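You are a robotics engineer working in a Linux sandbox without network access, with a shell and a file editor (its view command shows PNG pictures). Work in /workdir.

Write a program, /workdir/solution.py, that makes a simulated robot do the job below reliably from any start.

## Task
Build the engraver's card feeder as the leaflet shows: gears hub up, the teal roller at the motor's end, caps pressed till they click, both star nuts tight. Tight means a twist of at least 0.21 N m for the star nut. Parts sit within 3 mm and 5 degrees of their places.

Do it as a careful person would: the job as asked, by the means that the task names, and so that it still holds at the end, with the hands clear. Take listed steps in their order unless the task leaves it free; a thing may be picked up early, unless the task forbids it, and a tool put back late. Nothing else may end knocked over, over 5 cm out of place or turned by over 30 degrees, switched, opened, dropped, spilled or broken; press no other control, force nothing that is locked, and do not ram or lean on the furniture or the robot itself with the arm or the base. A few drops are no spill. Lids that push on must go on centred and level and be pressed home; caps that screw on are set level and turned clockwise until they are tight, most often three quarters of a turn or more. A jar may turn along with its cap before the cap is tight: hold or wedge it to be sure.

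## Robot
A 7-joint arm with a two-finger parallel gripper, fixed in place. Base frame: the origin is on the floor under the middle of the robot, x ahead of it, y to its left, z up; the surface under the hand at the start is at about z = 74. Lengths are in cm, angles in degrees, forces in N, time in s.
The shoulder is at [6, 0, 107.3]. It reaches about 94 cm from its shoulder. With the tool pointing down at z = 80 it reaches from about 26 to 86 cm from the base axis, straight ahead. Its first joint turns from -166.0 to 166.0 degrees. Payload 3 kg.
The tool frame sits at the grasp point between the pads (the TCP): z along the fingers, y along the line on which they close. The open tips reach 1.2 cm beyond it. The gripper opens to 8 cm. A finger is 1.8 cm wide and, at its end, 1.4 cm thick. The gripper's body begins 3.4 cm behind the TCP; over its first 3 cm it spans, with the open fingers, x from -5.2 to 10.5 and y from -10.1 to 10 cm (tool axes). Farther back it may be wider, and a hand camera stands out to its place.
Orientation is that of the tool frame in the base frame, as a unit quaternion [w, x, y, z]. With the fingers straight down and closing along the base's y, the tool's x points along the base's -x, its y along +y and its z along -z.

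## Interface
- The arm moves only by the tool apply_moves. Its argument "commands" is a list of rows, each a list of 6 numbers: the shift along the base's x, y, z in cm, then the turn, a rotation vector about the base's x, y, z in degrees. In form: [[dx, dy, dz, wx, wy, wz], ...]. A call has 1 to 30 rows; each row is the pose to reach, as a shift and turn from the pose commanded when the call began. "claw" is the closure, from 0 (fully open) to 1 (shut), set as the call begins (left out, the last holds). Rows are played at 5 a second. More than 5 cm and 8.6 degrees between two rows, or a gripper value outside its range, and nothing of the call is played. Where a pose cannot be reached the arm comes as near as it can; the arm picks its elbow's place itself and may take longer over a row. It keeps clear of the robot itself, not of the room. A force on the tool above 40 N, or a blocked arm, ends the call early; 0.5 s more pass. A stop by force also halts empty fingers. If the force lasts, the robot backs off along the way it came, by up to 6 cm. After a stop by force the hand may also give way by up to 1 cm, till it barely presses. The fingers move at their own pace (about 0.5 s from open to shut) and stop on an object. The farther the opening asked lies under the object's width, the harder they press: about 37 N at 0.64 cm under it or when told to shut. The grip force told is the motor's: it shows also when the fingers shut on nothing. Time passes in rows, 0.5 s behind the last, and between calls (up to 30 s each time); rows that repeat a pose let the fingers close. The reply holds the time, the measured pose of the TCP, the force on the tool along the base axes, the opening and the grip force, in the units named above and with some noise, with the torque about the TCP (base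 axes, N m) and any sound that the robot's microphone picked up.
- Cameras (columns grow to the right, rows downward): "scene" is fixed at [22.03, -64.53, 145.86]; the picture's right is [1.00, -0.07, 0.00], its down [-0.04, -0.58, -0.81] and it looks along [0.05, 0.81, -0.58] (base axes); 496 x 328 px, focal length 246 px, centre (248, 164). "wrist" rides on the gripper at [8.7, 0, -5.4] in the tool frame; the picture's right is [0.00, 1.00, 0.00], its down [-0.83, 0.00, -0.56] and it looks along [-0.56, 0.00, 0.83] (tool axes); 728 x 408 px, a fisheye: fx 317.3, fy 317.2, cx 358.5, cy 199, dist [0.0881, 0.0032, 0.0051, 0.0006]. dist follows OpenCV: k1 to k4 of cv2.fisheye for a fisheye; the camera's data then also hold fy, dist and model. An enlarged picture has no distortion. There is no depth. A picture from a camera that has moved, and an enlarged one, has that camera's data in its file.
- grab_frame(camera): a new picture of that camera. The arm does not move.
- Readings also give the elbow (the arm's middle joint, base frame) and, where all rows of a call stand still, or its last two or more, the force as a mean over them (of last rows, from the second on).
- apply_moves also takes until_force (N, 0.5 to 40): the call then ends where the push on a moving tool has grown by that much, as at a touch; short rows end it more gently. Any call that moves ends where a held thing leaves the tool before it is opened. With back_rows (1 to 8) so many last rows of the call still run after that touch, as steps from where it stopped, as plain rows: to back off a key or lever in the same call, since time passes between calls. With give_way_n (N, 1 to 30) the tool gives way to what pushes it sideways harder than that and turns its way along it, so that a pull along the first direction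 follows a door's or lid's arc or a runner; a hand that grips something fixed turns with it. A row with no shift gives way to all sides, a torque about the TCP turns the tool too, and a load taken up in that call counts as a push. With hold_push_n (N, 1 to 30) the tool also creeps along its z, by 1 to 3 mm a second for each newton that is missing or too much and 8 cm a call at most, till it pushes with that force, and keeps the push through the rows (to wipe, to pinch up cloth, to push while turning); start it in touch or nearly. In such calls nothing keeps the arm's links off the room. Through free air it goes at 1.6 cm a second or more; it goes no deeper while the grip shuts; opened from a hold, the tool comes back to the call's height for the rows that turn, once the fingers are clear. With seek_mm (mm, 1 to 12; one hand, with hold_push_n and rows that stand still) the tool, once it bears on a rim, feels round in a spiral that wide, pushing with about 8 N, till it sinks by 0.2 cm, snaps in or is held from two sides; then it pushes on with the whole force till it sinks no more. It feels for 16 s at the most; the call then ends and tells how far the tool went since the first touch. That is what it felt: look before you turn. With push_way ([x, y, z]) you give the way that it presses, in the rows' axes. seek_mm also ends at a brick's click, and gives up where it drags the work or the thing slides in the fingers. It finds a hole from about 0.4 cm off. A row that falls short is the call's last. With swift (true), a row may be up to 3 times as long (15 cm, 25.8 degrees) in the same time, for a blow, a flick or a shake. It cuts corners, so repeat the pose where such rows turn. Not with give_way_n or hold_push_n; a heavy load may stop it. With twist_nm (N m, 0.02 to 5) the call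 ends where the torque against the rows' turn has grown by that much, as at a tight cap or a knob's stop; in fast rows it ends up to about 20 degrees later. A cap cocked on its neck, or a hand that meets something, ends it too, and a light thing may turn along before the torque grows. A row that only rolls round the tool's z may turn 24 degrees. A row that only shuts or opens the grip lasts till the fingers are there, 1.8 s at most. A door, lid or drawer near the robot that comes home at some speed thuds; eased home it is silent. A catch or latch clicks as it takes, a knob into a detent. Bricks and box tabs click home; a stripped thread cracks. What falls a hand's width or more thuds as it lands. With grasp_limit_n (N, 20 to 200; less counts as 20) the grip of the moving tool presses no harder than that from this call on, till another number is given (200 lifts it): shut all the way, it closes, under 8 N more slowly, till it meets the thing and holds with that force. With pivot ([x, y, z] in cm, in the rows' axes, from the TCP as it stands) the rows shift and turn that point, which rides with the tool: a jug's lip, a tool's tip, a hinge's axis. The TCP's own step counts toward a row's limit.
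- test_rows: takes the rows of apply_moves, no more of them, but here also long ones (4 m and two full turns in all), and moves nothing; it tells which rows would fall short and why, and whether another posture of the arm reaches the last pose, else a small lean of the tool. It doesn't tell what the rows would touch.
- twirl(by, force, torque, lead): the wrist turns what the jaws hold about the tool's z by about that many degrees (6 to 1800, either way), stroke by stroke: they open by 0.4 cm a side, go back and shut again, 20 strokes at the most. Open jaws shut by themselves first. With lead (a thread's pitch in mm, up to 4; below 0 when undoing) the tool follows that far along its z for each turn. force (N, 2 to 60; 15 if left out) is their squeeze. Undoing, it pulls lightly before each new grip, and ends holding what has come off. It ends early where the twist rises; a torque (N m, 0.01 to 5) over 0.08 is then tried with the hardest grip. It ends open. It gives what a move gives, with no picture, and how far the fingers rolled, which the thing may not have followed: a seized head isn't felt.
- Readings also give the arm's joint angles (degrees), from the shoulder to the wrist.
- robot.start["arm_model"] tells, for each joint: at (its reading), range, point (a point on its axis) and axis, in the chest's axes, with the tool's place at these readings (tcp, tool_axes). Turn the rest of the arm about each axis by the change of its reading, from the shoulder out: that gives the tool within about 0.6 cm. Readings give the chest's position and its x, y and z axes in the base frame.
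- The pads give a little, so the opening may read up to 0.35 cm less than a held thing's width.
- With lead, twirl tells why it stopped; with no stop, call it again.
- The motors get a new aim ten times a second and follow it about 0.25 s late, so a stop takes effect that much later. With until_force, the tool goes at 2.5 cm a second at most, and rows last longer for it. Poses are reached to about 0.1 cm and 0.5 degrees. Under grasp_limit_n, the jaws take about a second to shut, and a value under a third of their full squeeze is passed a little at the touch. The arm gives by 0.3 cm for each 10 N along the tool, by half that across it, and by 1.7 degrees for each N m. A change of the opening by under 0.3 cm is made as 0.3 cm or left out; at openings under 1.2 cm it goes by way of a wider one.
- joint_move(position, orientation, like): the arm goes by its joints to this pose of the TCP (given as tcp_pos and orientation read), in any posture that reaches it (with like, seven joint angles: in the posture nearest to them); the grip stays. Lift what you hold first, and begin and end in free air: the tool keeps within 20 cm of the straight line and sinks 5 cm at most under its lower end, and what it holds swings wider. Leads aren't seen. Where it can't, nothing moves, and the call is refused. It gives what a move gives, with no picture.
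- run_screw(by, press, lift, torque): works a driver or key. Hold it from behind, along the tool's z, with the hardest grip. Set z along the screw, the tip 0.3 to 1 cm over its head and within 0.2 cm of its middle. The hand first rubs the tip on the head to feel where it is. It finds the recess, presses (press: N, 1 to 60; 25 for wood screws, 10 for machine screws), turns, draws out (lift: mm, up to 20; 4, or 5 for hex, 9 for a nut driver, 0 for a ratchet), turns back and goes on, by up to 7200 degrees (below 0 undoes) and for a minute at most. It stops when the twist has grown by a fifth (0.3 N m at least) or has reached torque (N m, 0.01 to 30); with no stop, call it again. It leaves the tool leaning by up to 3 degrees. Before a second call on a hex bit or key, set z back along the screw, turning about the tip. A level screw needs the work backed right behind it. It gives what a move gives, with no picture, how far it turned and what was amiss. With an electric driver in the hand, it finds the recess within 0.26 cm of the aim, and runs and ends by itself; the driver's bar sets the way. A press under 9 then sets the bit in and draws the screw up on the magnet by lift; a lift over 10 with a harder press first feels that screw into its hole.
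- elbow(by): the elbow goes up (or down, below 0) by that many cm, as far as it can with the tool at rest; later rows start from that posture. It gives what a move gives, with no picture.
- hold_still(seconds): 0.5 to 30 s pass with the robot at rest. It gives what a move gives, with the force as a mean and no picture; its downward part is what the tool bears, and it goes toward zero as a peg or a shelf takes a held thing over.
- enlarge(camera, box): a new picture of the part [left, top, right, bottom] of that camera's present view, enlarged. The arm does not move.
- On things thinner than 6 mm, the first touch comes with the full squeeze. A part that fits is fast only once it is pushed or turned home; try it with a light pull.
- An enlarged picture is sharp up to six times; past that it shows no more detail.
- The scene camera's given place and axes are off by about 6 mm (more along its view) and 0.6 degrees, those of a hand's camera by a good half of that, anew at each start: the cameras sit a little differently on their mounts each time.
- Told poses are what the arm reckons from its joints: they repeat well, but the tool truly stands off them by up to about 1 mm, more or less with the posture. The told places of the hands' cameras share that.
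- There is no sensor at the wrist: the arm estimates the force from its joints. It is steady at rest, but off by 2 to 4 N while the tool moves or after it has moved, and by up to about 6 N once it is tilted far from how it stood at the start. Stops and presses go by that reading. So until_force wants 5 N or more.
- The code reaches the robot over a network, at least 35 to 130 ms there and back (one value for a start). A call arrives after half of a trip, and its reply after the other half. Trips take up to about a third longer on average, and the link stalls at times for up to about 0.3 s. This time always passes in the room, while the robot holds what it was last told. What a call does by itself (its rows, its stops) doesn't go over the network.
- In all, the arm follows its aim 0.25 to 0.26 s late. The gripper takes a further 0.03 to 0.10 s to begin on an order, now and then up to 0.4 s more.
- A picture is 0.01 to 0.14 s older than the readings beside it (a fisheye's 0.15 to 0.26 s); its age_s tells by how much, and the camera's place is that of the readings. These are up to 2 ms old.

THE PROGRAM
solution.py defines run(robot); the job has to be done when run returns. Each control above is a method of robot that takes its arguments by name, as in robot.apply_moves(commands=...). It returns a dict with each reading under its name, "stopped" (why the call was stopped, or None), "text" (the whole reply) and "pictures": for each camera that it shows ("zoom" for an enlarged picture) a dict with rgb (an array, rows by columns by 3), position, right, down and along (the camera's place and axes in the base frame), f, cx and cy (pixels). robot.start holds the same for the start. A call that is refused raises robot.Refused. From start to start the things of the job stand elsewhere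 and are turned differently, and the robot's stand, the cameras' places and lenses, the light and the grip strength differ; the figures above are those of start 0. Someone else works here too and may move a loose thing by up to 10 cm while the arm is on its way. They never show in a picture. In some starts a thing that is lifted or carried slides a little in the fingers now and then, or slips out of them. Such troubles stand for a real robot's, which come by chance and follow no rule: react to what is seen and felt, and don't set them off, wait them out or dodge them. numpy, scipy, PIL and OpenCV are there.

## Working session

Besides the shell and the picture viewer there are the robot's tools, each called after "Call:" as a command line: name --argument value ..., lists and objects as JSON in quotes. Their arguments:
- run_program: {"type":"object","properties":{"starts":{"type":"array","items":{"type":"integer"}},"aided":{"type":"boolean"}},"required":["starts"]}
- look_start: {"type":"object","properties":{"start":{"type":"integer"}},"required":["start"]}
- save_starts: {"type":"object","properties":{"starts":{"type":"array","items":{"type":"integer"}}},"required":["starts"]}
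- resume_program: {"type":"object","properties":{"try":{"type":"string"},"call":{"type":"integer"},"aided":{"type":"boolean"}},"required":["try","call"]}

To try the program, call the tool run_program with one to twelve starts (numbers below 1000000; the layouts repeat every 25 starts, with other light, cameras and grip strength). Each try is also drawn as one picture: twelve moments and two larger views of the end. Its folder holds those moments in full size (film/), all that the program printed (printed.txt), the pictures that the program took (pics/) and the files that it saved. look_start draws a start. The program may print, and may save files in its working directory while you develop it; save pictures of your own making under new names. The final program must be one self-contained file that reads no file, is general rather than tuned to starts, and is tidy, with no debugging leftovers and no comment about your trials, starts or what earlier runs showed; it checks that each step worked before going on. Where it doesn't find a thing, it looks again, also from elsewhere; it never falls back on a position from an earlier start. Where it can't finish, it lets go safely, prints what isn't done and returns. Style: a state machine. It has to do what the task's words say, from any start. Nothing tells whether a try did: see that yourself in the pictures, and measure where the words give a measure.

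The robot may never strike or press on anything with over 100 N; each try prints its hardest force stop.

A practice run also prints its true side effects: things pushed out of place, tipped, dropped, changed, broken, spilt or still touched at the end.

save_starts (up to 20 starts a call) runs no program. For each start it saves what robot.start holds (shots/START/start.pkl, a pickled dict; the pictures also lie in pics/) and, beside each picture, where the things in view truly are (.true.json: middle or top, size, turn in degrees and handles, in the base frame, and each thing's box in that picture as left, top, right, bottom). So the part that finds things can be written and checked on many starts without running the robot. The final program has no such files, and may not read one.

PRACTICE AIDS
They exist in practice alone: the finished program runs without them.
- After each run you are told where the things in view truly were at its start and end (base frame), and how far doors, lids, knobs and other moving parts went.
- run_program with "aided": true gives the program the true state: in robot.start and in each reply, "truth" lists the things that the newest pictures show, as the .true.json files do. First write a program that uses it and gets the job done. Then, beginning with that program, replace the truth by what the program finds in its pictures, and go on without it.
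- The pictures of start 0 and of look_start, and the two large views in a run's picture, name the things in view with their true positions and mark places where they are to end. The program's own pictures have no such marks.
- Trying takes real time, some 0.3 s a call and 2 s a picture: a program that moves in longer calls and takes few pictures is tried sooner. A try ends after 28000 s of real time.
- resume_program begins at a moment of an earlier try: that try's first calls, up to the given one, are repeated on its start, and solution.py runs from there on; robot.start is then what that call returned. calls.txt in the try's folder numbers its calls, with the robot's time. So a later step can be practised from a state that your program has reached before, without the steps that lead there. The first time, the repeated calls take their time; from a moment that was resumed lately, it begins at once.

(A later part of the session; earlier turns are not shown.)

```bash
cd /workdir && cat src/b_vision.py
```

```text
# ---------------------------------------------------------------- pictures and model fitting

def camera_pose(picture):
    axes = np.array([picture["right"], picture["down"], picture["along"]], float).T
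    return pose(picture["position"], Rotation.from_matrix(axes).as_rotvec(degrees=True))


class View:
    """An enlarged wrist picture, where it was taken from, and the things known to stand in the way."""

    def __init__(self, picture, mount_error=np.eye(4), screens=()):
        self.picture, self.rgb = picture, np.ascontiguousarray(picture["rgb"])
        self.smooth = cv2.GaussianBlur(self.rgb.astype(np.float32), (0, 0), 0.9)
        self.focal, self.centre = picture["f"], np.array([picture["cx"], picture["cy"]])
        self.told = camera_pose(picture)
        self.pose = self.told @ mount_error
        self.screens = list(screens)

    def coarse(self, point, scale):
        """The same view with at most so many pixels per cm at the point."""
        shrink = min(1.0, scale / self.scale(point))
        cx, cy = (self.centre + 0.5) * shrink - 0.5
        picture = dict(self.picture, f=self.focal * shrink, cx=cx, cy=cy,
                       rgb=cv2.resize(self.rgb, None, fx=shrink, fy=shrink, interpolation=cv2.INTER_AREA))
        return View(picture, inverse(self.told) @ self.pose, self.screens)

    def pixels(self, points):
        local = mapped(inverse(self.pose), points)
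        return self.centre + self.focal * local[..., :2] / np.maximum(local[..., 2:], 0.1)

    def inside(self, pixels, margin=4):
        return ((pixels > margin) & (pixels < np.array(self.rgb.shape[1::-1]) - 1 - margin)).all(-1)

    def sees(self, points):
        seen = self.inside(self.pixels(points))
        for thing in self.screens:
            back = inverse(thing.pose)
            seen &= ~hidden(mapped(back, place_of(self.pose)), mapped(back, points), thing.shape.solids)
        return seen

    def scale(self, point):
        """Pixels per cm at this point."""
        return self.focal / max(1.0, mapped(inverse(self.pose), point)[2])

    def colours(self, points):
        pixels = self.pixels(points)
        column, row = np.round(pixels[self.inside(pixels)]).astype(int).T
        return self.smooth[row, column]

    def area(self):
        """The middle and the half width of the part of the table that is in view."""
        size = np.array(self.rgb.shape[1::-1])
        ray = self.pose[:3, :3] @ np.r_[(size / 2 - self.centre) / self.focal, 1]
        depth = (TABLE_Z - self.pose[2, 3]) / ray[2]
        return place_of(self.pose) + 1.3 * depth * ray, 0.75 * depth * size.max() / self.focal

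    def edges(self, shape, at):
        """The edge points that would show if the shape stood there, with tangents, in its own frame."""
        eye = mapped(inverse(at), place_of(self.pose))
        points, tangents = shape.edges(eye)
        seen = np.flatnonzero(~hidden(eye, points, shape.solids) & self.sees(mapped(at, points)))
        if shape.even:
            cells = np.floor(self.pixels(mapped(at, points[seen])) / (0.14 * self.scale(place_of(at))))
            seen = seen[np.unique(cells @ (1, 4096), return_index=True)[1]]
        return points[seen], tangents[seen]

    def normals(self, at, points, tangents):
        pixels = self.pixels(mapped(at, points))
        along = unit(self.pixels(mapped(at, points + 0.01 * tangents)) - pixels)
        return pixels, np.stack([-along[..., 1], along[..., 0]], -1)

    def find_edges(self, pixels, normals, reach):
        """How far along each normal the most likely edge lies, and how distinct it is (0 to 1)."""
        steps = np.arange(-reach - 1, reach + 1.01, 0.5)
        along = np.c_[normals[:, 1], -normals[:, 0]]
        profile = 0
        for aside in (-1.5, 0, 1.5):
            spots = ((pixels + aside * along)[:, None] + steps[:, None] * normals[:, None]).astype(np.float32)
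            profile = profile + cv2.remap(self.smooth, spots, None, cv2.INTER_CUBIC, borderMode=cv2.BORDER_REPLICATE) / 3
        slope = np.linalg.norm(profile[:, 2:] - profile[:, :-2], axis=2)
        before, here, after, steps = slope[:, :-2], slope[:, 1:-1], slope[:, 2:], steps[2:-2]
        merit = np.sqrt(here) * (here > before) * (here >= after) * np.exp(-(steps / reach) ** 2)
        best = np.arange(len(pixels)), merit.argmax(1)
        bend = np.minimum(before[best] - 2 * here[best] + after[best], -1e-6)
        offset = steps[best[1]] + np.clip(0.25 * (before[best] - after[best]) / bend, -0.5, 0.5)
        return offset, np.clip((here[best] - 1.5) / 4, 0, 1) * (merit[best] > 0)

    @lru_cache(maxsize=4)
    def slopes(self, sigma):
        image = cv2.GaussianBlur(self.smooth, (0, 0), sigma)
        return [cv2.Sobel(image, -1, *order) * (sigma / 8) for order in ((1, 0), (0, 1))]

    def best_shift(self, shape, at, shifts, blur):
        """Which of the shifts (base axes) lays the shape's edges best on those of the picture blurred by so many cm.

        Gives the merit and the shifted pose.
        """
        points, tangents = self.edges(shape, at)
        normals = self.normals(at, points, tangents)[1]
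        right, down = self.slopes(max(1.0, round(2 * blur * self.scale(place_of(at))) / 2))
        pixels = self.pixels(mapped(at, points) + shifts[:, None])
        column, row = np.moveaxis(np.clip(np.round(pixels), 0, np.array(self.rgb.shape[1::-1]) - 1).astype(int), -1, 0)
        across = np.linalg.norm(right[row, column] * normals[:, :1] + down[row, column] * normals[:, 1:], axis=-1)
        merits = (np.sqrt(across) * self.inside(pixels)).sum(1) / max(len(points), 30)
        return merits.max(), shifted(at, shifts[merits.argmax()])

    def search(self, shape, starts, plane, span, step, spread, tries=3):
        """The best fit from any of the starts, each shifted by up to span within the plane of two axes."""
        ranked = [self.best_shift(shape, at, grid(span, step) @ plane, 0.6 * step) for at in starts]
        best = Thing(shape, starts[0], 0.0)
        for _, at in sorted(ranked, key=lambda pair: -pair[0])[:tries]:
            at = self.best_shift(shape, at, grid(step, step / 3) @ plane, 0.2 * step)[1]
            best = max(best, self.fit(shape, at, spread, 0.6 * step), key=lambda thing: thing.score)
            if best.score > 0.85:
                break
        return best

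    def fit(self, shape, start, spread, reach=0.2):
        """Moves the shape from start onto the picture's edges, which are sought within reach (cm).

        spread tells how far it may shift along and turn about its own axes. The score of the
        result is the share of its edges that were found in their places.
        """
        at, score = start, 0.0
        stiffness = np.diag(1 / np.array(spread, float) ** 2)
        widest = max(3.0, reach * self.scale(place_of(start)))
        for window in list(np.geomspace(widest, 3, 5)) + [3, 3]:
            points, tangents = self.edges(shape, at)
            if len(points) < 20:
                return Thing(shape, start, 0.0)
            pixels, normals = self.normals(at, points, tangents)
            offset, weight = self.find_edges(pixels, normals, window)
            score = float(np.mean(weight * (np.abs(offset) < 1.2)))
            nudges = [at @ pose(step[:3], step[3:]) for step in 0.01 * np.eye(6)]
            effect = np.array([((self.pixels(mapped(n, points)) - pixels) * normals).sum(1) / 0.01 for n in nudges])
            so_far = inverse(start) @ at
            pull = stiffness @ np.r_[place_of(so_far), turn_of(so_far)]
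            step = np.zeros(6)
            for _ in range(8):
                trust = weight / (1 + ((offset - step @ effect) / max(0.4, window / 4)) ** 2)
                step = np.linalg.solve((effect * trust) @ effect.T + stiffness, (effect * trust) @ offset - pull)
            at = at @ pose(step[:3], step[3:])
        return Thing(shape, at, score)


LEVEL = np.eye(3)[:2]


def grid(span, step):
    ticks = np.arange(-round(span / step), round(span / step) + 1) * step
    return np.stack(np.meshgrid(ticks, ticks), -1).reshape(-1, 2)


def solve_mount_error(views, fits):
    """The camera's error on its mount that makes the chassis stand still and level in all the views."""
    seen = [inverse(view.pose) @ thing.pose for view, thing in zip(views, fits)]

    def misfit(values):
        mount, chassis = pose(values[:3], values[3:6]), fits[0].pose @ pose(values[6:9], values[9:])
        errors = [inverse(chassis) @ view.told @ mount @ local for view, local in zip(views, seen)]
        return np.concatenate([np.r_[place_of(e) / 0.03, turn_of(e) / 0.07] for e in errors]
                              + [values[:6] / 0.35, np.degrees(chassis[:2, 2]) / 0.1, [(chassis[2, 3] - TABLE_Z) / 0.1]])

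    values = least_squares(misfit, np.zeros(12), loss="soft_l1", f_scale=2.0).x
    return pose(values[:3], values[3:6]), fits[0].pose @ pose(values[6:9], values[9:])


# ---------------------------------------------------------------- finding things by their colours

# from hue, to hue, least saturation
HUES = {"red": (345, 369, 0.3), "orange": (9, 27, 0.38), "yellow": (41, 62, 0.33), "green": (85, 154, 0.17),
        "teal": (154, 193, 0.33), "navy": (205, 250, 0.44)}
TABLE_RGB = np.array([118.0, 134.0, 158.0])


def colour_masks(rgb, table):
    """Which pixels have each of the kit's colours, once the light is evened out by the table's colour in it."""
    gain = ((rgb + 2.0) / (table + 2.0)).astype(np.float32)
    hue, saturation, _ = cv2.split(cv2.cvtColor(gain * TABLE_RGB.astype(np.float32), cv2.COLOR_RGB2HSV))
    masks = {name: ((hue - low) % 360 < high - low) & (saturation > least) & (gain.max(-1) > 0.25)
             for name, (low, high, least) in HUES.items()}
    plain = ~np.any(list(masks.values()), 0)
    bluish = gain[..., 2] > 0.85 * gain[..., 0]
    masks["table"] = plain & bluish & (gain[..., 1] > 0.4)
    masks["dark"] = plain & (gain[..., 1] < 0.6)
    masks["pale"] = plain & ~masks["dark"] & (~bluish | (rgb.max(-1) > 250))
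    masks["metal"] = plain & (bluish | (saturation < 0.3))
    return masks


class TopView:
    """Pictures redrawn as a plan of the level plane at height z."""

    def __init__(self, views, middle, half, cell, z):
        self.cell, self.z = cell, z
        self.origin = np.array(middle[:2], float) - half
        ticks = np.arange(0, 2 * half, cell)
        points = np.stack(np.broadcast_arrays(self.origin[0] + ticks, self.origin[1] + ticks[:, None], z), -1)
        self.rgb = np.zeros(points.shape, np.uint8)
        nearest = np.full(points.shape[:2], np.inf)
        for view in views:
            coarse = points[::4, ::4]
            seen = view.sees(coarse.reshape(-1, 3)).reshape(coarse.shape[:2]).astype(np.uint8)
            seen = cv2.resize(seen, None, fx=4, fy=4, interpolation=cv2.INTER_NEAREST)[:len(ticks), :len(ticks)]
            pixels = view.pixels(points).astype(np.float32)
            off_centre = np.where(seen, np.abs(pixels[..., 0] - view.centre[0]), 1e6)
            better = off_centre < nearest
            image = cv2.GaussianBlur(view.rgb, (0, 0), max(0.6, 0.6 * cell * view.scale((*middle[:2], z))))
            self.rgb[better] = cv2.remap(image, pixels, None, cv2.INTER_LINEAR, borderMode=cv2.BORDER_REPLICATE)[better]
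            nearest[better] = off_centre[better]
        self.seen = nearest < 1e6

    @cached_property
    def ground(self):
        """The plan without its small things."""
        small = cv2.resize(self.rgb, None, fx=self.cell / 0.8, fy=self.cell / 0.8, interpolation=cv2.INTER_AREA)
        return cv2.resize(cv2.medianBlur(small, 11), self.rgb.shape[1::-1])

    def masks(self, table):
        return {name: mask & self.seen for name, mask in colour_masks(self.rgb, table).items()}

    def place(self, row, column):
        return np.r_[self.origin + self.cell * np.array([column, row]), self.z]

    def share(self, mask, inner, outer):
        """How much of a ring around each cell the mask covers."""
        ticks = np.arange(-int(outer / self.cell), int(outer / self.cell) + 1) * self.cell
        distance = np.hypot(ticks, ticks[:, None])
        kernel = ((distance >= inner) & (distance <= outer)).astype(np.float32)
        return cv2.filter2D(mask.astype(np.float32), -1, kernel / kernel.sum())

    def patches(self, mask, radius):
        """The middle cells of the mask's patches of about this radius."""
        merit = self.share(mask, 0, radius + 0.2) - self.share(mask, radius + 0.8, radius + 1.6)
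        merit = cv2.GaussianBlur(merit, (0, 0), 0.3 / self.cell)
        return (merit == cv2.dilate(merit, np.ones((int(2 / self.cell) | 1,) * 2))) & (merit > 0.17)

    def match(self, pattern, yaws):
        """Where a pattern of weighted fields (mask, rectangles, weight) fits best, and how well (up to 1)."""
        reach = max(np.hypot(max(abs(r[0]), abs(r[1])), max(abs(r[2]), abs(r[3]))) for _, rs, _ in pattern for r in rs)
        ticks = np.arange(-int(reach / self.cell), int(reach / self.cell) + 1) * self.cell
        offsets = np.stack(np.broadcast_arrays(ticks, ticks[:, None], 0.0), -1)
        best = -np.inf, None
        for yaw in yaws:
            x, y, _ = np.moveaxis(mapped(upright((0, 0, 0), -yaw), offsets), -1, 0)
            merit = 0
            for mask, rectangles, weight in pattern:
                kernel = np.any([(x >= x0) & (x <= x1) & (y >= y0) & (y <= y1) for x0, x1, y0, y1 in rectangles], 0)
                merit = merit + cv2.filter2D(mask.astype(np.float32), -1, (weight * kernel / kernel.sum()).astype(np.float32),
                                             borderType=cv2.BORDER_CONSTANT)
            peak = np.unravel_index(merit.argmax(), merit.shape)
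            if merit[peak] > best[0]:
                best = merit[peak], upright(self.place(*peak), yaw)
        return best[1], best[0] / sum(max(weight, 0) for _, _, weight in pattern)

    def match_finely(self, pattern, first_yaw, last_yaw):
        rough, _ = self.match(pattern, np.arange(first_yaw, last_yaw, 6))
        return self.match(pattern, yaw_of(rough) + np.arange(-4, 5, 1))


def border(half_x, half_y, gap, width):
    x0, y0, x1, y1 = half_x + gap, half_y + gap, half_x + gap + width, half_y + gap + width
    return [(-x1, -x0, -y1, y1), (x0, x1, -y1, y1), (-x1, x1, -y1, -y0), (-x1, x1, y0, y1)]


def spot_chassis(view):
    """The place in the view that looks most like the outline of the chassis with its dark motor."""
    plan = TopView([view], *view.area(), 0.4, TABLE_Z + 1.2)
    shade = np.log(plan.rgb.astype(np.float32) + 10)
    step = cv2.morphologyEx(shade, cv2.MORPH_GRADIENT, np.ones((3, 3))).max(-1)
    edges = np.clip(step / 0.09 - 0.3, 0, 1) * plan.seen
    dark = plan.rgb[..., 1] < 0.5 * cv2.dilate(plan.ground[..., 1], np.ones((15, 15)))
    motor = (MOTOR.low[0], MOTOR.high[0], MOTOR.low[1], MOTOR.high[1])
    pattern = [(edges, border(11, 6.2, -0.25, 0.5), 1.0), (edges, border(11, 6.2, 1.6, 1.0), -0.5),
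               (edges, [(-1, 8, 3.5, 5)], -0.2), (dark & plan.seen, [motor], 0.3)]
    at, merit = plan.match_finely(pattern, 0, 360)
    return Thing(CHASSIS, raised(at, TABLE_Z - plan.z), merit)


def find_chassis(views):
    """The chassis and the colour of the table around it, or None."""
    for spot, view in sorted(((spot_chassis(view), view) for view in views), key=lambda pair: -pair[0].score):
        for turn in (0, 180):
            fit = fit_flat(view, CHASSIS, spot.pose @ upright((0, 0, 0), turn), (1, 1, 0.5, 0.5, 0.5, 5))
            if fit.score > 0.6:
                around = np.concatenate([points for points, _ in rectangle(16, 11, 0)])
                return fit, np.median(view.colours(mapped(fit.pose, around)), 0)
    return None


def spot_leaflet(views, table, middle):
    """Roughly where the leaflet stands: near this place, facing the robot."""
    plan = TopView(views, middle, 45, 0.5, TABLE_Z + 0.7)
    bare = plan.masks(table)["table"]
    pattern = [(plan.seen & ~bare, [(0, 2.5, -21, 21)], 1.0), (bare, [(-2.5, -0.2, -21, 21)], 1.0),
               (bare, [(-1, 2.5, -26, -23)], 0.5), (bare, [(-1, 2.5, 23, 26)], 0.5)]
    at, merit = plan.match_finely(pattern, azimuth_of(middle) - 40, azimuth_of(middle) + 41)
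    return Thing(LEAFLET, raised(at, TABLE_Z - plan.z) @ LEAFLET_STANCE, merit)


def fit_leaflet(view, near):
    foot = upright((*near[:2, 3], TABLE_Z), yaw_of(near))
    starts = [foot @ upright((0, aside, 0), turn) @ LEAFLET_STANCE for aside in (0, -6, 6) for turn in (0, -1, 1, -2, 2)]
    return view.search(LEAFLET, starts, LEVEL, 3.3, 0.3, (0.3, 1, 0.3, 1, 1, 1), tries=6)


def spot_plate(plan, table, shape):
    mask, half = plan.masks(table)[shape.colour], shape.width / 2
    if mask.sum() * plan.cell ** 2 < 8 * shape.width:
        return None
    pattern = [(mask, [(-10.2, 10.2, -half, half)], 1.0), (mask, border(10.2, half, 0.2, 1.2), -1.0)]
    at, merit = plan.match_finely(pattern, 0, 180)
    return Thing(shape, raised(at, -shape.height), merit) if merit > 0.5 else None


def fit_flat(view, shape, near, spread):
    """Fits a large thing that lies level within about 1.5 cm and 4 degrees of a pose."""
    starts = [near @ upright((0, 0, 0), turn) for turn in np.arange(-4, 4.1, 0.8)]
    return view.search(shape, starts, LEVEL, 1.6, 0.16, spread, tries=6)


def best_view(views, thing):
    return max(views, key=lambda view: view.sees(thing.skin()).mean() * view.scale(thing.middle()) ** 0.1)


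def find_plate(views, table, shape, middle, half):
    """The deck or the bar, on its rest or on the table, whichever way round it lies."""
    found = []
    for height in (REST.height, 0.0):
        spot = spot_plate(TopView(views, middle, half, 0.4, TABLE_Z + height + shape.height), table, shape)
        if spot:
            found += [fit_flat(best_view(views, spot), shape, spot.pose @ upright((0, 0, 0), turn), (1, 1, 0.1, 0.3, 0.3, 5))
                      for turn in range(0, 360, 540 - shape.period)]
    return max((thing for thing in found if thing.score > 0.7), key=lambda thing: thing.score, default=None)


def colour_share(view, table, thing):
    """How much of the side of the thing that faces the camera has the colour it should have."""
    body = thing.shape.solids[0]
    points = np.concatenate([ring(0.85 * body.radius, z)[0] for z in (body.bottom, body.top)])
    colours = view.colours(mapped(thing.pose, points))
    return float(np.mean(colour_masks(colours[None], table)[thing.shape.colour])) if len(colours) else 0.0


def fit_standing(view, shape, place, span=1.0):
    """Fits a small part that stands upright near this place."""
    starts = [upright(place, yaw) for yaw in np.arange(0, shape.period or 1, 10)]
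    fit = view.search(shape, starts, LEVEL, span, 0.14, (1, 1, 0.07, 0.1, 0.1, 10 if shape.period else 0.01), tries=1)
    return replace(fit, score=min(1.0, fit.score / (1 - shape.faint)))


def bore_evidence(view, shape, at):
    """Above 0 if the part's bore shows where it would in this pose, below 0 if it does not."""
    points, tangents = view.edges(shape, at)
    bore = np.linalg.norm(points[:, :2], axis=1) < 0.5
    if not bore.any():
        return 0.0
    offset, weight = view.find_edges(*view.normals(at, points[bore], tangents[bore]), 3)
    return float(np.mean(weight * (np.abs(offset) < 1.2))) - 0.5


def fit_tipped(view, shape, place):
    """Fits a small part that lies on its side or on its head near this place."""
    model = replace(shape, creases=shape.creases + shape.teeth, rounds=shape.rounds or shape.solids, even=True)
    view = view.coarse(place, 15 if shape.teeth else 30)
    laid = pose((0, 0, shape.width / 2), (0, 90, 0)) @ pose((0, 0, -shape.height / 2))
    lying = [upright(place + (*offset, 0), yaw) @ laid @ upright((0, 0, 0), spin)
             for offset in product((-0.6, 0.6), repeat=2)
             for yaw in range(0, 180 if shape.reversible else 360, 10) for spin in np.arange(0, shape.period or 1, 20)]
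    fits = [view.search(model, lying, LEVEL, 0.75, 0.15, (0.1, 0.3, 1, 8, 2, 10 if shape.period else 0.01), tries=12)]
    if not shape.reversible:
        other_way = fits[0].pose @ pose((0, 0, shape.solids[0].bottom + shape.solids[0].top), (180, 0, 0))
        fits[0].pose = max(fits[0].pose, other_way, key=lambda at: bore_evidence(view, shape, at))
        inverted = pose(place + (0, 0, shape.height), (0, 180, 0))
        starts = [inverted @ upright((0, 0, 0), yaw) for yaw in np.arange(0, shape.period or 1, 10)]
        fits.append(view.search(model, starts, LEVEL, 1.0, 0.14, (1, 1, 0.1, 0.5, 0.5, 10 if shape.period else 0.01), tries=1))
        for fit in fits:
            fit.score += 0.1 * bore_evidence(view, shape, fit.pose)
    return replace(max(fits, key=lambda thing: thing.score), shape=shape)


def credible(view, table, fits):
    """Those of the fits that show enough of their edges and have the right colour."""
    for thing in fits:
        thing.score *= min(1.0, colour_share(view, table, thing) / 0.6)
        least_score, least_seen = (0.63, 0.7) if thing.tipped() else (0.72, 0.5)
        if thing.score > least_score and view.sees(thing.skin() + (0, 0, 0.15)).mean() > least_seen:
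            yield thing


def find_small_parts(view, table, middle, half, sought):
    """The small parts on the table. Where sought(shape, place) says so, they are found even if they have tipped over."""
    plan = TopView([view], middle, half, 0.15, TABLE_Z + 1.2)
    light = plan.ground[..., 1:2] * (table / table[1]).astype(np.float32)
    masks = plan.masks(light)
    masks["metal"] &= np.abs(np.log((plan.rgb + 2.0) / (plan.ground + 2.0))).max(-1) > 0.18
    on_table = plan.share(plan.masks(table)["table"], 2.0, 4.0) > 0.3
    found = []
    for shape in sorted(SMALL_PARTS, key=lambda shape: shape.colour == "metal"):
        for row, column in np.argwhere(plan.patches(masks[shape.colour], shape.width / 2)):
            spot = np.r_[plan.place(row, column)[:2], TABLE_Z]
            known = any(apart(pose(spot), thing.pose) < 1.5 and thing.score > 0.9 for thing in found)
            if known or not (on_table[row, column] or sought(shape, spot)):
                continue
            fits = [fit_standing(view, shape, spot)]
            if (fits[0].score < 0.9 or shape is CAP) and sought(shape, spot):
                fits += [fit_standing(view, shape, spot, 2.0), fit_tipped(view, shape, spot)]
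            found += credible(view, light[row, column], fits)
    return distinct(found)


def find_on_top(view, table, middle, half, shape, base):
    """Small parts of this shape that have fallen onto the flat top of another thing."""
    (left, front, _), (right, back, top) = base.shape.solids[0].low, base.shape.solids[0].high
    spots = mapped(base.pose, list(product(np.arange(left + 0.9, right, 1.8), np.arange(front + 0.9, back, 1.8), [top])))
    found = []
    for spot in spots[np.abs(spots[:, :2] - middle[:2]).max(1) < half]:
        probe = Thing(shape, pose(spot))
        if view.sees(probe.skin()).mean() > 0.4 and colour_share(view, table, probe) > 0.15:
            fits = [fit_standing(view, shape, spot), fit_tipped(view, shape, spot)]
            found += credible(view, table, fits)
    return [thing for thing in found if thing.score > 0.72 and not any(map(thing.pierced_by, view.screens))]


def map_table(views, table):
    """The outline of the table's top, and places within easy reach where it is bare."""
    plan = TopView(views, *WORK_AREA, 1.0, TABLE_Z)
    disc = cv2.getStructuringElement(cv2.MORPH_ELLIPSE, (9, 9))
    mask = plan.masks(table)["table"].astype(np.uint8)
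    _, labels, sizes, _ = cv2.connectedComponentsWithStats(cv2.erode(mask, np.ones((3, 3))))
    bare = cv2.erode(mask, disc) * (labels > 0) * (sizes[labels, cv2.CC_STAT_AREA] > 400)
    corners = cv2.convexHull(cv2.findNonZero(cv2.dilate(bare, disc)))[:, 0] + plan.origin
    spots = [plan.place(*(3 * cell)) for cell in np.argwhere(bare[::3, ::3])]
    return corners.astype(np.float32), [spot for spot in spots if 36 < radius_of(spot) < 64]


def distinct(things):
    """The best seen of the things that share a place."""
    kept = []
    for thing in sorted(things, key=lambda thing: -thing.score):
        if all(np.linalg.norm(thing.middle() - other.middle()) > max(1.3, other.shape.width / 2 + 0.4) for other in kept):
            kept.append(thing)
    return kept


def fit_on_pin(view, shape, seat, highest):
    """Fits a part that may sit anywhere on its pin, from its seat up to so far above it."""
    spread = (0.05, 0.05, 0.3, 8 if shape is DECK else 2, 2, 1 if shape in PLATES else 10 if shape.period else 0.01)
    turns = ([(droop, 0, 0) for droop in (0, 4, 8, 12)] if shape is DECK else
             [(0, 0, yaw) for yaw in range(0, 60, 10)] if shape is STAR_NUT else [(0, 0, 0)])
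    pivot = pose((0, 1.3 if shape is DECK else 0, 0))
    best = Thing(shape, seat, 0.0)
    for lift in np.arange(0, highest, 0.25):
        fits = [view.fit(shape, raised(seat, lift) @ pivot @ pose(turn=turn) @ inverse(pivot), spread, 0.15) for turn in turns]
        fits = [fit for fit in fits if apart(fit.pose, seat) < 0.3]
        best = max([best] + fits, key=lambda thing: thing.score)
        if best.score > 0.75:
            break
    return best


def fit_held(view, shape, expected):
    """Fits the part between the jaws, where it may have slid or swung. Its y axis is the one they close along."""
    spread = (0.5, 0.04, 0.5, 0.3, 5, 0.5 if shape in PLATES else 8 if shape.period else 0.01)
    best = view.fit(shape, expected, spread, 0.12)
    if best.score < 0.8:
        middle = pose((0, 0, shape.height / 2))
        starts = [expected @ middle @ pose(turn=(0, swing, 0)) @ inverse(middle) for swing in range(-30, 31, 5)]
        slid = view.search(shape, starts, expected[:3, [0, 2]].T, 1.0, 0.08, spread, tries=5)
        best = max(best, slid, key=lambda thing: thing.score)
    return best
```

```bash
cd /workdir && cat src/c_arm.py
```

```text
# ---------------------------------------------------------------- the hand and the room it needs

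SHOULDER = np.array([6.0, 0.0, 107.3])
UPPER_ARM, FOREARM, FOREARM_CRANK = 32.66, 39.28, 12.1
WRIST_BACK, WRIST_ASIDE = 21.04, 8.8     # from the TCP
TIP = 1.2                        # finger tips beyond the TCP
PAD = 0.45                       # from the tips to where the pads bear on a part
FULL_OPENING = 8.0
APPROACH_GAP = 1.4               # by which the jaws are wider than a part that they come down round
RELEASE_GAP = 0.6                # by which the jaws open to let go among the pins
TWISTS = (-125.0, 215.0)         # that the last joint allows
JIGGLE = [side * way for way in ring(0.2, 0, count=8)[0][:4] for side in (1, 1, 0, -1, -1)] + [np.zeros(3)]


def hand(place, heading, pitch=0.0, roll=0.0):
    """A tool pose with the fingers down. At heading 0 the camera is on the -x side; a positive pitch lifts it."""
    return upright(place, heading) @ pose(turn=(roll, 0, 0)) @ pose(turn=(0, 180 + pitch, 0))


def heading_of(tool):
    return np.degrees(np.arctan2(-tool[0, 1], tool[1, 1]))


def azimuth_of(place):
    return np.degrees(np.arctan2(place[1] - SHOULDER[1], place[0] - SHOULDER[0]))


def radius_of(place):
    return np.linalg.norm(place[:2] - SHOULDER[:2])


def polar(radius, azimuth, z):
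    return np.r_[SHOULDER[:2] + radius * np.array([np.cos(np.radians(azimuth)), np.sin(np.radians(azimuth))]), z]


def twist_of(tool):
    """How far the hand is turned about its axis from where the camera is on the shoulder's side."""
    x, y, _ = (SHOULDER - place_of(tool)) @ tool[:3, :3]
    return wrapped(np.degrees(np.arctan2(y, x)) - np.mean(TWISTS)) + np.mean(TWISTS)


def wrist_of(tool):
    """How far the wrist would be from the shoulder, and how far it would be bent."""
    x, y, z = (SHOULDER - place_of(tool)) @ tool[:3, :3]
    across, along = np.hypot(x, y) - WRIST_ASIDE, z + WRIST_BACK
    distance = np.hypot(across, along)
    to_elbow = np.arccos(min(1.0, (FOREARM ** 2 + distance ** 2 - UPPER_ARM ** 2) / (2 * FOREARM * distance)))
    return distance, np.degrees(np.arctan2(across, -along) - to_elbow) - FOREARM_CRANK


def overstretch(tool):
    return max(0.0, wrist_of(tool)[0] - (UPPER_ARM + FOREARM - 1.05))


def reachable(tool):
    wrist_free = wrist_of(tool)[1] > -24 and TWISTS[0] <= twist_of(tool) <= TWISTS[1]
    return wrist_free and not overstretch(tool) and radius_of(place_of(tool)) > 27


def drawn_in(tool):
    """The pose, moved toward the robot if it is too far out."""
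    return shifted(tool, 1.05 * overstretch(tool) * unit((SHOULDER - place_of(tool)) * (1, 1, 0)))


@lru_cache(maxsize=None)
def fingers(opening):
    inner = opening / 2
    layers = ((0.93, 1.4, -0.9, TIP), (1.0, 2.0, -1.7, -0.9), (1.07, 2.65, -3.4, -1.7))
    boxes = [Box((-half, low, top), (half, low + thick, bottom))
             for half, thick, top, bottom in layers for low in (inner, -inner - thick)]
    return Shape("fingers", "dark", 0, opening, boxes, [])


HAND_BODY = [Box((-2.2, -10.2, -6), (2.2, 10.2, -3.4)), Box((-3.2, -10.2, -13), (3.2, 10.2, -6)),
             Box((-5.2, -1.7, -13), (-2, 1.7, -4.3)), Box((2, -1.2, -13), (7.2, 1.2, -7.0)),
             Box((7.2, -2.2, -13), (11.2, 2.2, -4.8)), Box((-6, -6, -26), (6, 6, -13))]


def lift_needed(tool, solids, points, beside, below=0.2):
    """How far the tool must rise for boxes that ride with it to clear the points by these margins."""
    local, margin = mapped(inverse(tool), points), np.array([beside, beside, below])
    lift = 0.0
    for box in solids:
        high_enough = local[points[:, 2] > lowest(tool, [box]) - beside - below]
        enter, leave = slab_span(high_enough, -tool[2, :3], box.low - margin, box.high + margin)
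        enter, leave = enter.max(1), leave.min(1)
        lift = leave[enter < leave].max(initial=lift)
    return lift


def lowest(tool, solids):
    """The height of the lowest corner of boxes that ride with the tool."""
    up = tool[2, :3]
    return tool[2, 3] + min(np.minimum(up * box.low, up * box.high).sum() for box in solids)


def step_to(start, end):
    """The shift and the turn from one pose to another, as a row."""
    return np.r_[place_of(end) - place_of(start), turn_of(end @ inverse(start))]


def alike(first, second):
    step = step_to(first, second)
    return np.linalg.norm(step[:3]) < 1 and np.linalg.norm(step[3:]) < 25


def stepped(start, step):
    return pose(place_of(start) + step[:3], step[3:]) @ shifted(start, -place_of(start))


def between(start, end):
    """Poses on the way from start to end, which leads round the robot and within the wrist's range."""
    ends = np.array([(radius_of(place_of(p)), azimuth_of(place_of(p)), p[2, 3], twist_of(p)) for p in (start, end)])
    step = step_to(start, end)
    length = np.linalg.norm(step[:3]) / 1.5 + max(np.ptp(ends[:, 3]), np.linalg.norm(step[3:])) / 7
    for share in np.linspace(0, 1, int(length) + 2):
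        radius, azimuth, z, twist = ends[0] + share * (ends[1] - ends[0])
        along = unit((1 - share) * start[:3, 2] + share * end[:3, 2])
        lean = np.degrees(np.arccos(np.clip(-along[2], -1, 1))) * unit(np.cross(along, (0, 0, 1)))
        tool = pose(polar(radius, azimuth, z), lean) @ hand((0, 0, 0), 0)
        yield tool @ pose(turn=(0, 0, twist_of(tool) - twist))


def in_steps(corners, step, turn_step=7.5):
    """Poses along the corners, without the first, evenly spaced by at most the two steps."""
    legs = [step_to(a, b) for a, b in zip(corners, corners[1:])]
    marks = np.cumsum([0] + [max(np.linalg.norm(leg[:3]) / step, np.linalg.norm(leg[3:]) / turn_step, 1e-6) for leg in legs])
    spots = np.interp(np.linspace(0, marks[-1], int(np.ceil(marks[-1])) + 1)[1:-1], marks, np.arange(len(marks)))
    return [stepped(corners[int(spot)], spot % 1 * legs[int(spot)]) for spot in spots] + [corners[-1]]


class Arm:
    """The robot's controls, in terms of tool poses."""

    def __init__(self, robot):
        self.robot = robot
        self.sounds = []
        self.note(robot.start)
        self.aim = self.tool                    # the commanded pose, from which rows are counted
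        self.lens = robot.start["pictures"]["wrist"]
        self.mount = inverse(self.tool) @ camera_pose(self.lens)
        self.mount_error = np.eye(4)

    def note(self, reply):
        if reply.get("heard"):
            self.sounds.append(reply["heard"])
        w, x, y, z = reply["orientation"]
        self.tool = pose(reply["tcp_pos"], Rotation.from_quat([x, y, z, w]).as_rotvec(degrees=True))
        self.opening = reply["width"]
        self.reply = reply
        self.steady = False

    def follow(self, path, **options):
        """Plays the poses as rows. Tells whether the tool got to the last one."""
        for first in range(0, len(path), 22):
            chunk = path[first:first + 22]
            self.note(self.robot.apply_moves(commands=[step_to(self.aim, p).tolist() for p in chunk], **options))
            left = step_to(self.tool, chunk[-1])
            if self.reply["stopped"] or np.linalg.norm(left[:3]) > 1.5 or np.linalg.norm(left[3:]) > 3:
                self.aim = self.tool
                return False
            under_load = np.linalg.norm(self.reply["contact_force"]) > 5
            trust = 0.0 if under_load else 0.4 if np.linalg.norm(left[:3]) < 0.35 else 1.0
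            self.aim = stepped(chunk[-1], -trust * left)
        return True

    def move(self, target, step=3.0, **options):
        return self.follow(in_steps([self.aim, target], step), **options)

    def lower(self, target, step):
        """Goes gently down to the target, and jiggles where something catches. Tells whether it got there."""
        for attempt in range(3):
            if attempt:
                level = raised(target, self.tool[2, 3] - target[2, 3] - 0.2)
                self.follow([shifted(level, offset) for offset in JIGGLE], until_force=18)
            if self.move(target, step, until_force=8) or self.tool[2, 3] - target[2, 3] < 0.2:
                return True
        return False

    def jaws(self, opening, **options):
        self.follow([self.aim], claw=float(np.clip(1 - opening / FULL_OPENING, 0, 1)), **options)

    def empty(self):
        """Whether the jaws have shut on nothing."""
        return self.opening < 0.4

    def screw_down(self, angle, lead):
        """Turns what is between the jaws by this angle or till the twist rises, and leaves them open."""
        while angle > 30:
            self.note(self.robot.twirl(by=float(min(angle, 1080)), force=20, torque=0.2, lead=lead))
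            self.aim = self.tool
            angle = 0 if self.reply["stopped"] else angle - max(self.reply.get("fingers rolled", 0), 90)

    def unwind(self):
        """Turns the last joint away from its limits."""
        angle = self.reply["joint angles"][-1]
        self.move(self.aim @ pose(turn=(0, 0, np.clip(angle, -150, 60) - angle)))

    def elbow_swing(self):
        return abs(self.reply["joint angles"][2])

    def straighten(self):
        """Brings the elbow back over the line from the shoulder to the hand. The hand needs free air around it."""
        _, lean, _, bend, *_ = self.reply["joint angles"]
        like = [azimuth_of(place_of(self.tool)), lean, 0, bend, 0, 180 - lean - bend, -twist_of(self.tool)]
        self.note(self.robot.joint_move(position=self.reply["tcp_pos"], orientation=self.reply["orientation"],
                                        like=[float(angle) for angle in like]))
        self.aim = self.tool

    def aimed(self, point, distance, heading, pitch=0.0):
        """The tool pose that puts the point in the middle of the camera's view, at this distance."""
        tool = hand((0, 0, 0), heading, pitch)
        return shifted(tool, point - mapped(tool @ self.mount, (0, 0, distance)))

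    def look(self, points, screens=()):
        """An enlarged picture that just takes in the points."""
        if not self.steady:
            self.note(self.robot.hold_still(seconds=0.5))
            self.steady = True
        local = mapped(inverse(self.tool @ self.mount), points)
        flat = np.clip(local[:, :2] / np.maximum(local[:, 2:], 1.0), (-0.8, -0.75), (0.8, 0.75))
        middle, half = (flat.min(0) + flat.max(0)) / 2, max(0.55 * np.ptp(flat, axis=0).max(), 0.17)
        lens = self.lens
        matrix = np.array([[lens["f"], 0, lens["cx"]], [0, lens["fy"], lens["cy"]], [0, 0, 1]], float)
        ends = cv2.fisheye.distortPoints(np.array([[middle - (half, 0), middle + (half, 0)]]), matrix, np.array(lens["dist"], float))[0]
        row = np.clip(ends[:, 1].mean(), 10, lens["rgb"].shape[0] - 11)
        reply = self.robot.enlarge(camera="wrist", box=[int(ends[0, 0]), int(row - 8), int(ends[1, 0]), int(row + 8)])
        own = Thing(fingers(round(self.opening, 1)), self.tool)
        return View(reply["pictures"]["zoom"], self.mount_error, [own, *screens])


# ---------------------------------------------------------------- what is on the bench, and ways past it

@dataclass(eq=False)
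class Hold:
    """A part between the jaws, and its pose in the tool's frame."""
    shape: Shape
    local: np.ndarray

    def solids(self):
        corners = mapped(self.local, self.shape.skin)
        return [Box(tuple(corners.min(0)), tuple(corners.max(0)))]

    def tool_for(self, at):
        return at @ inverse(self.local)

    def askew(self):
        """Whether the jaws are on the part's ends or corners, so that no pitch of the hand stands it up."""
        return abs(self.local[1, 2]) > 0.36

    def width(self):
        along = min(1.0, abs(self.local[1, 2])) * self.askew()
        return along * self.shape.height + np.sqrt(1 - along ** 2) * self.shape.width

    def gap(self):
        return round(self.width() + APPROACH_GAP, 1)

    def fits(self, opening):
        """Whether jaws that stop at this opening can have the part between them."""
        least = min(self.shape.width, 0.7 * self.shape.height) if self.askew() else self.width()
        return least - 0.4 < opening < self.width() + (0.6 if self.askew() else 0.25)

    def swing(self):
        """The pitch of the hand at which the part is upright, if there is one."""
        swing = 0.0 if self.askew() else np.degrees(np.arctan2(self.local[0, 2], -self.local[2, 2]))
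        return wrapped(swing - 15, 180 if self.shape.reversible else 360) + 15

    def square(self):
        """Whether the part sits straight enough to be fitted without a new grip."""
        return -30 < self.swing() < 40 and lean_of(self.local) > 135 and abs(self.local[1, 2]) < 0.1


def hold_in(tool, thing):
    """How the thing sits once the jaws have closed on it and drawn it to their middle."""
    local = inverse(tool) @ thing.pose
    spin = np.degrees(np.arctan2(-local[1, 0], local[1, 1]))
    local = local @ upright((0, 0, 0), wrapped(spin, 180) if thing.shape in PLATES else spin)
    local[1, 3] = -local[1, 2] * thing.shape.height / 2
    return Hold(thing.shape, local)


def grasp_poses(thing, pitch, roll):
    """Tool poses with this lean that put the pads on the thing, and how far off its middle they are."""
    shape, body = thing.shape, thing.shape.solids[0]
    first_heading, offsets, on_pad = yaw_of(thing.pose), (0.0,), 0.0
    if shape in PLATES:
        spacing, offsets = 180, (2.8, -2.8, 7.9, -7.9)
    elif 45 < lean_of(thing.pose) < 135:
        first_heading = np.degrees(np.arctan2(thing.pose[1, 2], thing.pose[0, 2]))
        spacing, offsets = 22.5, (0.0, 0.4, -0.4, 0.8, -0.8, 1.2, -1.2)
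    else:
        spacing = 60 if shape is STAR_NUT and not pitch else 10
        on_pad = 0.0 if thing.tipped() else -0.6 * np.sin(np.radians(pitch))
    middle = mapped(thing.pose, (0, 0, (body.bottom + body.top) / 2 if thing.tipped() else shape.grip_z + PAD))
    top = mapped(thing.pose, body.skin())[:, 2].max()
    floor = TABLE_Z if shape in PLATES else max(TABLE_Z, thing.skin()[:, 2].min() + 0.1)
    tips = [(on_pad, side * shape.width / 2, TIP) for side in (-1, 1)]
    for heading, offset in product(first_heading + np.arange(0, 360, spacing), offsets):
        tool = upright(middle, heading) @ hand((offset, 0, 0), 0, pitch, roll) @ pose((-on_pad, 0, PAD - TIP))
        tool = raised(tool, max(0.0, floor + 0.2 - lowest(tool, fingers(shape.width + APPROACH_GAP).solids[:2])))
        if reachable(tool) and lowest(tool, HAND_BODY) > TABLE_Z + 0.6 and mapped(tool, tips)[:, 2].max() < top - 0.3:
            yield tool, offset


def awkwardness(tool):
    """Grows as the last joint nears its limits."""
    return ((twist_of(tool) - 40) / 200) ** 2 + max(0.0, abs(twist_of(tool) - 45) - 135) / 20


class Bench:
    def __init__(self):
        self.chassis = self.leaflet = self.rest = None
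        self.table = None        # its colour in this light
        self.loose = []          # things that lie on the table
        self.fitted = []         # jobs whose parts sit on the chassis
        self.outline = None      # of the table's top
        self.bare = []           # places where a part can be set down
        self.misses = []         # tool poses in which a grasp has failed
        self.blanks = []         # poses in which a part was sought in vain

    def seat(self, job):
        return self.chassis.pose @ pose((job.x, job.y, job.z))

    def on_chassis(self):
        return [Thing(job.shape, self.seat(job)) for job in self.fitted]

    def fixtures(self):
        return [thing for thing in (self.chassis, self.leaflet) if thing]

    def open_table(self, point):
        """Whether the point is well within the table's edge, and off the chassis, the leaflet and the rest."""
        x, y, _ = mapped(inverse(self.rest.pose), point) if self.rest else (np.inf,) * 3
        taken = abs(x) < 11 and -4.5 < y < 11 or any(len(nearby(thing.skin(), pose(point), 0.5)) for thing in self.fixtures())
        return not taken and cv2.pointPolygonTest(self.outline, (float(point[0]), float(point[1])), True) > 2.5

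    def obstacles(self, but=None):
        things = self.fixtures() + ([self.rest] if self.rest else []) + self.on_chassis() + self.loose
        return np.concatenate([np.zeros((0, 3))] + [thing.skin() for thing in things if thing is not but])

    def route(self, start, end, solids, low, level):
        """Corners of a way from start to end that passes over whatever stands between.

        Between very different leans, or if so told, the hand is levelled, which keeps the wrist from flipping.
        """
        points = self.obstacles()
        level = level or start[:3, 2] @ end[:3, 2] < np.cos(np.radians(35))
        stops = [start] + [hand(place_of(p), heading_of(p)) for p in (start, end) if level] + [end]
        way = [p for first, second in zip(stops, stops[1:]) for p in between(first, second)]
        if low:
            way = [raised(p, min(start[2, 3], end[2, 3]) - p[2, 3]) for p in way]
        way[1:-1] = map(drawn_in, way[1:-1])
        lifts = np.array([max(lift_needed(p, solids, nearby(points, p), 1.2, 0.55), TABLE_Z + 1 - lowest(p, solids)) for p in way])
        lifts[[0, -1]] = np.maximum(lifts[[0, -1]], (start[2, 3] - way[0][2, 3], end[2, 3] - way[-1][2, 3]))
        steps = np.abs(np.arange(len(way))[:, None] - np.arange(len(way)))
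        lifts = (lifts - 1.5 * np.maximum(steps - 1, 0)).max(1)
        return [start] + [raised(p, lift) for p, lift in zip(way, lifts)] + [end]

    def grasps(self, thing):
        """Tool poses in which the jaws can take the thing where it lies, the best first.

        A tipped part is best taken with the hand pitched so that it can then be turned upright.
        One that has rolled against something is taken askew, to be moved into the open.
        """
        tipped = thing.tipped()
        points = nearby(self.obstacles(thing), thing.pose, 28)
        pitches = (-28, -21, -14, -7, 0, 14, 28, 45) if tipped else (0, -7, 7, -14, 14, -21, 21, -28, 28, 36, 42, 48, 54)
        options = []
        for roll, pitch in product((0, 10, -10, 20, -20), pitches):
            for tool, offset in grasp_poses(thing, pitch, roll):
                hold = hold_in(tool, thing)
                solids = fingers(hold.gap()).solids + HAND_BODY
                if lift_needed(tool, solids, points, 0.05):
                    continue
                room = next((m for m in (1.2, 0.8, 0.5, 0.25) if not lift_needed(tool, solids, points, m)), 0)
                cost = abs(hold.swing() - 15 * tipped) / (3 if tipped else 7)
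                if hold.askew():
                    cost = 27 - 5 * abs(hold.local[1, 2]) + abs(pitch) / 7
                cost += abs(offset) / 3 if thing.shape in PLATES else 4 * offset ** 2
                cost += abs(roll) / 2 + 4 * sum(alike(tool, miss) for miss in self.misses)
                options.append((cost + awkwardness(tool) - 2 * room, tool))
            if len(options) > 12 * (1 + len(self.misses)):
                break
        return [tool for _, tool in sorted(options, key=lambda option: option[0])]

    def best_grasp(self, job, thing):
        """If possible one from which the part can go straight onto its pin. None if it cannot be taken."""
        grasps = self.grasps(thing)
        direct = (tool for tool in grasps[:8] if self.placing(job, hold_in(tool, thing)) is not None)
        return next(direct, grasps[0] if grasps else None)

    def placing(self, job, hold, heading=None):
        """The best pose for the held part on its pin, as near to its seat as the hand allows, or None.

        If the hand's heading is given, a pose that keeps it is preferred.
        """
        if not hold.square() or job.shape is STAR_NUT and abs(hold.swing()) > 2.5:
            return None
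        seat = self.seat(job)
        points = nearby(self.obstacles(), seat)
        solids = fingers(round(job.shape.width + RELEASE_GAP, 1)).solids + HAND_BODY
        highest = 0.0 if job.shape in (CAP, STAR_NUT) else job.pin_top - job.z - 0.45
        if job.shape in PLATES:
            highest = min(highest, BACK_TOP - job.z - 0.8)
        options = []
        for turn in range(0, 360, job.shape.period if job.shape in PLATES else 5):
            at = seat @ upright((0, 0, 0), turn)
            tool = hold.tool_for(at)
            if reachable(tool) and reachable(raised(tool, 8)):
                cost = awkwardness(tool) + 0.3 * (heading is not None and abs(wrapped(heading_of(tool) - heading)) > 12)
                for room in (0.6, 0.4, 0.25, 0.12):
                    lift = lift_needed(tool, solids, points, room)
                    options += [(cost + 0.3 * lift + 0.25 / room, raised(at, lift))] if lift <= highest else []
        return min(options, key=lambda option: option[0])[1] if options else None

    def over(self, point, opening, heading):
        """An upright tool pose with the finger tips at the point, with room around it and near this heading."""
        points = nearby(self.obstacles(), pose(point))
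        solids = fingers(opening).solids + HAND_BODY

        def cost(tool):
            turn = abs(wrapped(heading_of(tool) - heading))
            return 20 * lift_needed(tool, solids, points, 0.5, 0.0) + 3 * awkwardness(tool) + turn / 200

        return min((hand(point + (0, 0, TIP), heading + turn) for turn in range(0, 360, 10)), key=cost)

    def parking(self, hold, near):
        """A tool pose that sets the held part down on bare table, or None.

        The part is stood upright if the hand can be pitched so far, and else laid on its side.
        The hand leans away from the robot for this, which keeps the forearm high over the table.
        """
        solids = fingers(hold.gap()).solids + HAND_BODY

        def fall(pitch):
            tool = hand((0, 0, 0), 0, pitch)
            return max(0.0, mapped(tool @ hold.local, hold.shape.skin)[:, 2].min() - lowest(tool, solids) + 0.15)

        def cost(pitch):
            tilt = abs(hold.swing() - pitch)
            return min(tilt / 25, 1.5 + abs(tilt - 90) / 10) + 2 * fall(pitch)

        pitch = min(range(-30, 62), key=cost)
        points = self.obstacles()
        for room, spot in product((6.0, 2.0), sorted(self.bare, key=lambda spot: np.linalg.norm(spot - near))):
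            for twist in (0, 20, -20, 40, -40):
                tool = hand((0, 0, 0), azimuth_of(spot) + twist, pitch)
                part = Thing(hold.shape, tool @ hold.local)
                tool = shifted(tool, spot - (*part.middle()[:2], part.skin()[:, 2].min() - fall(pitch) - 0.05))
                around = nearby(points, tool, 35)
                if reachable(tool) and not (lift_needed(tool, hold.solids(), around, room, room)
                                            or lift_needed(tool, solids, around, 2.0, 2.0)):
                    return tool
        return None


def nearby(points, at, reach=22.0):
    return points[np.linalg.norm(points[:, :2] - at[:2, 3], axis=1) < reach]
```

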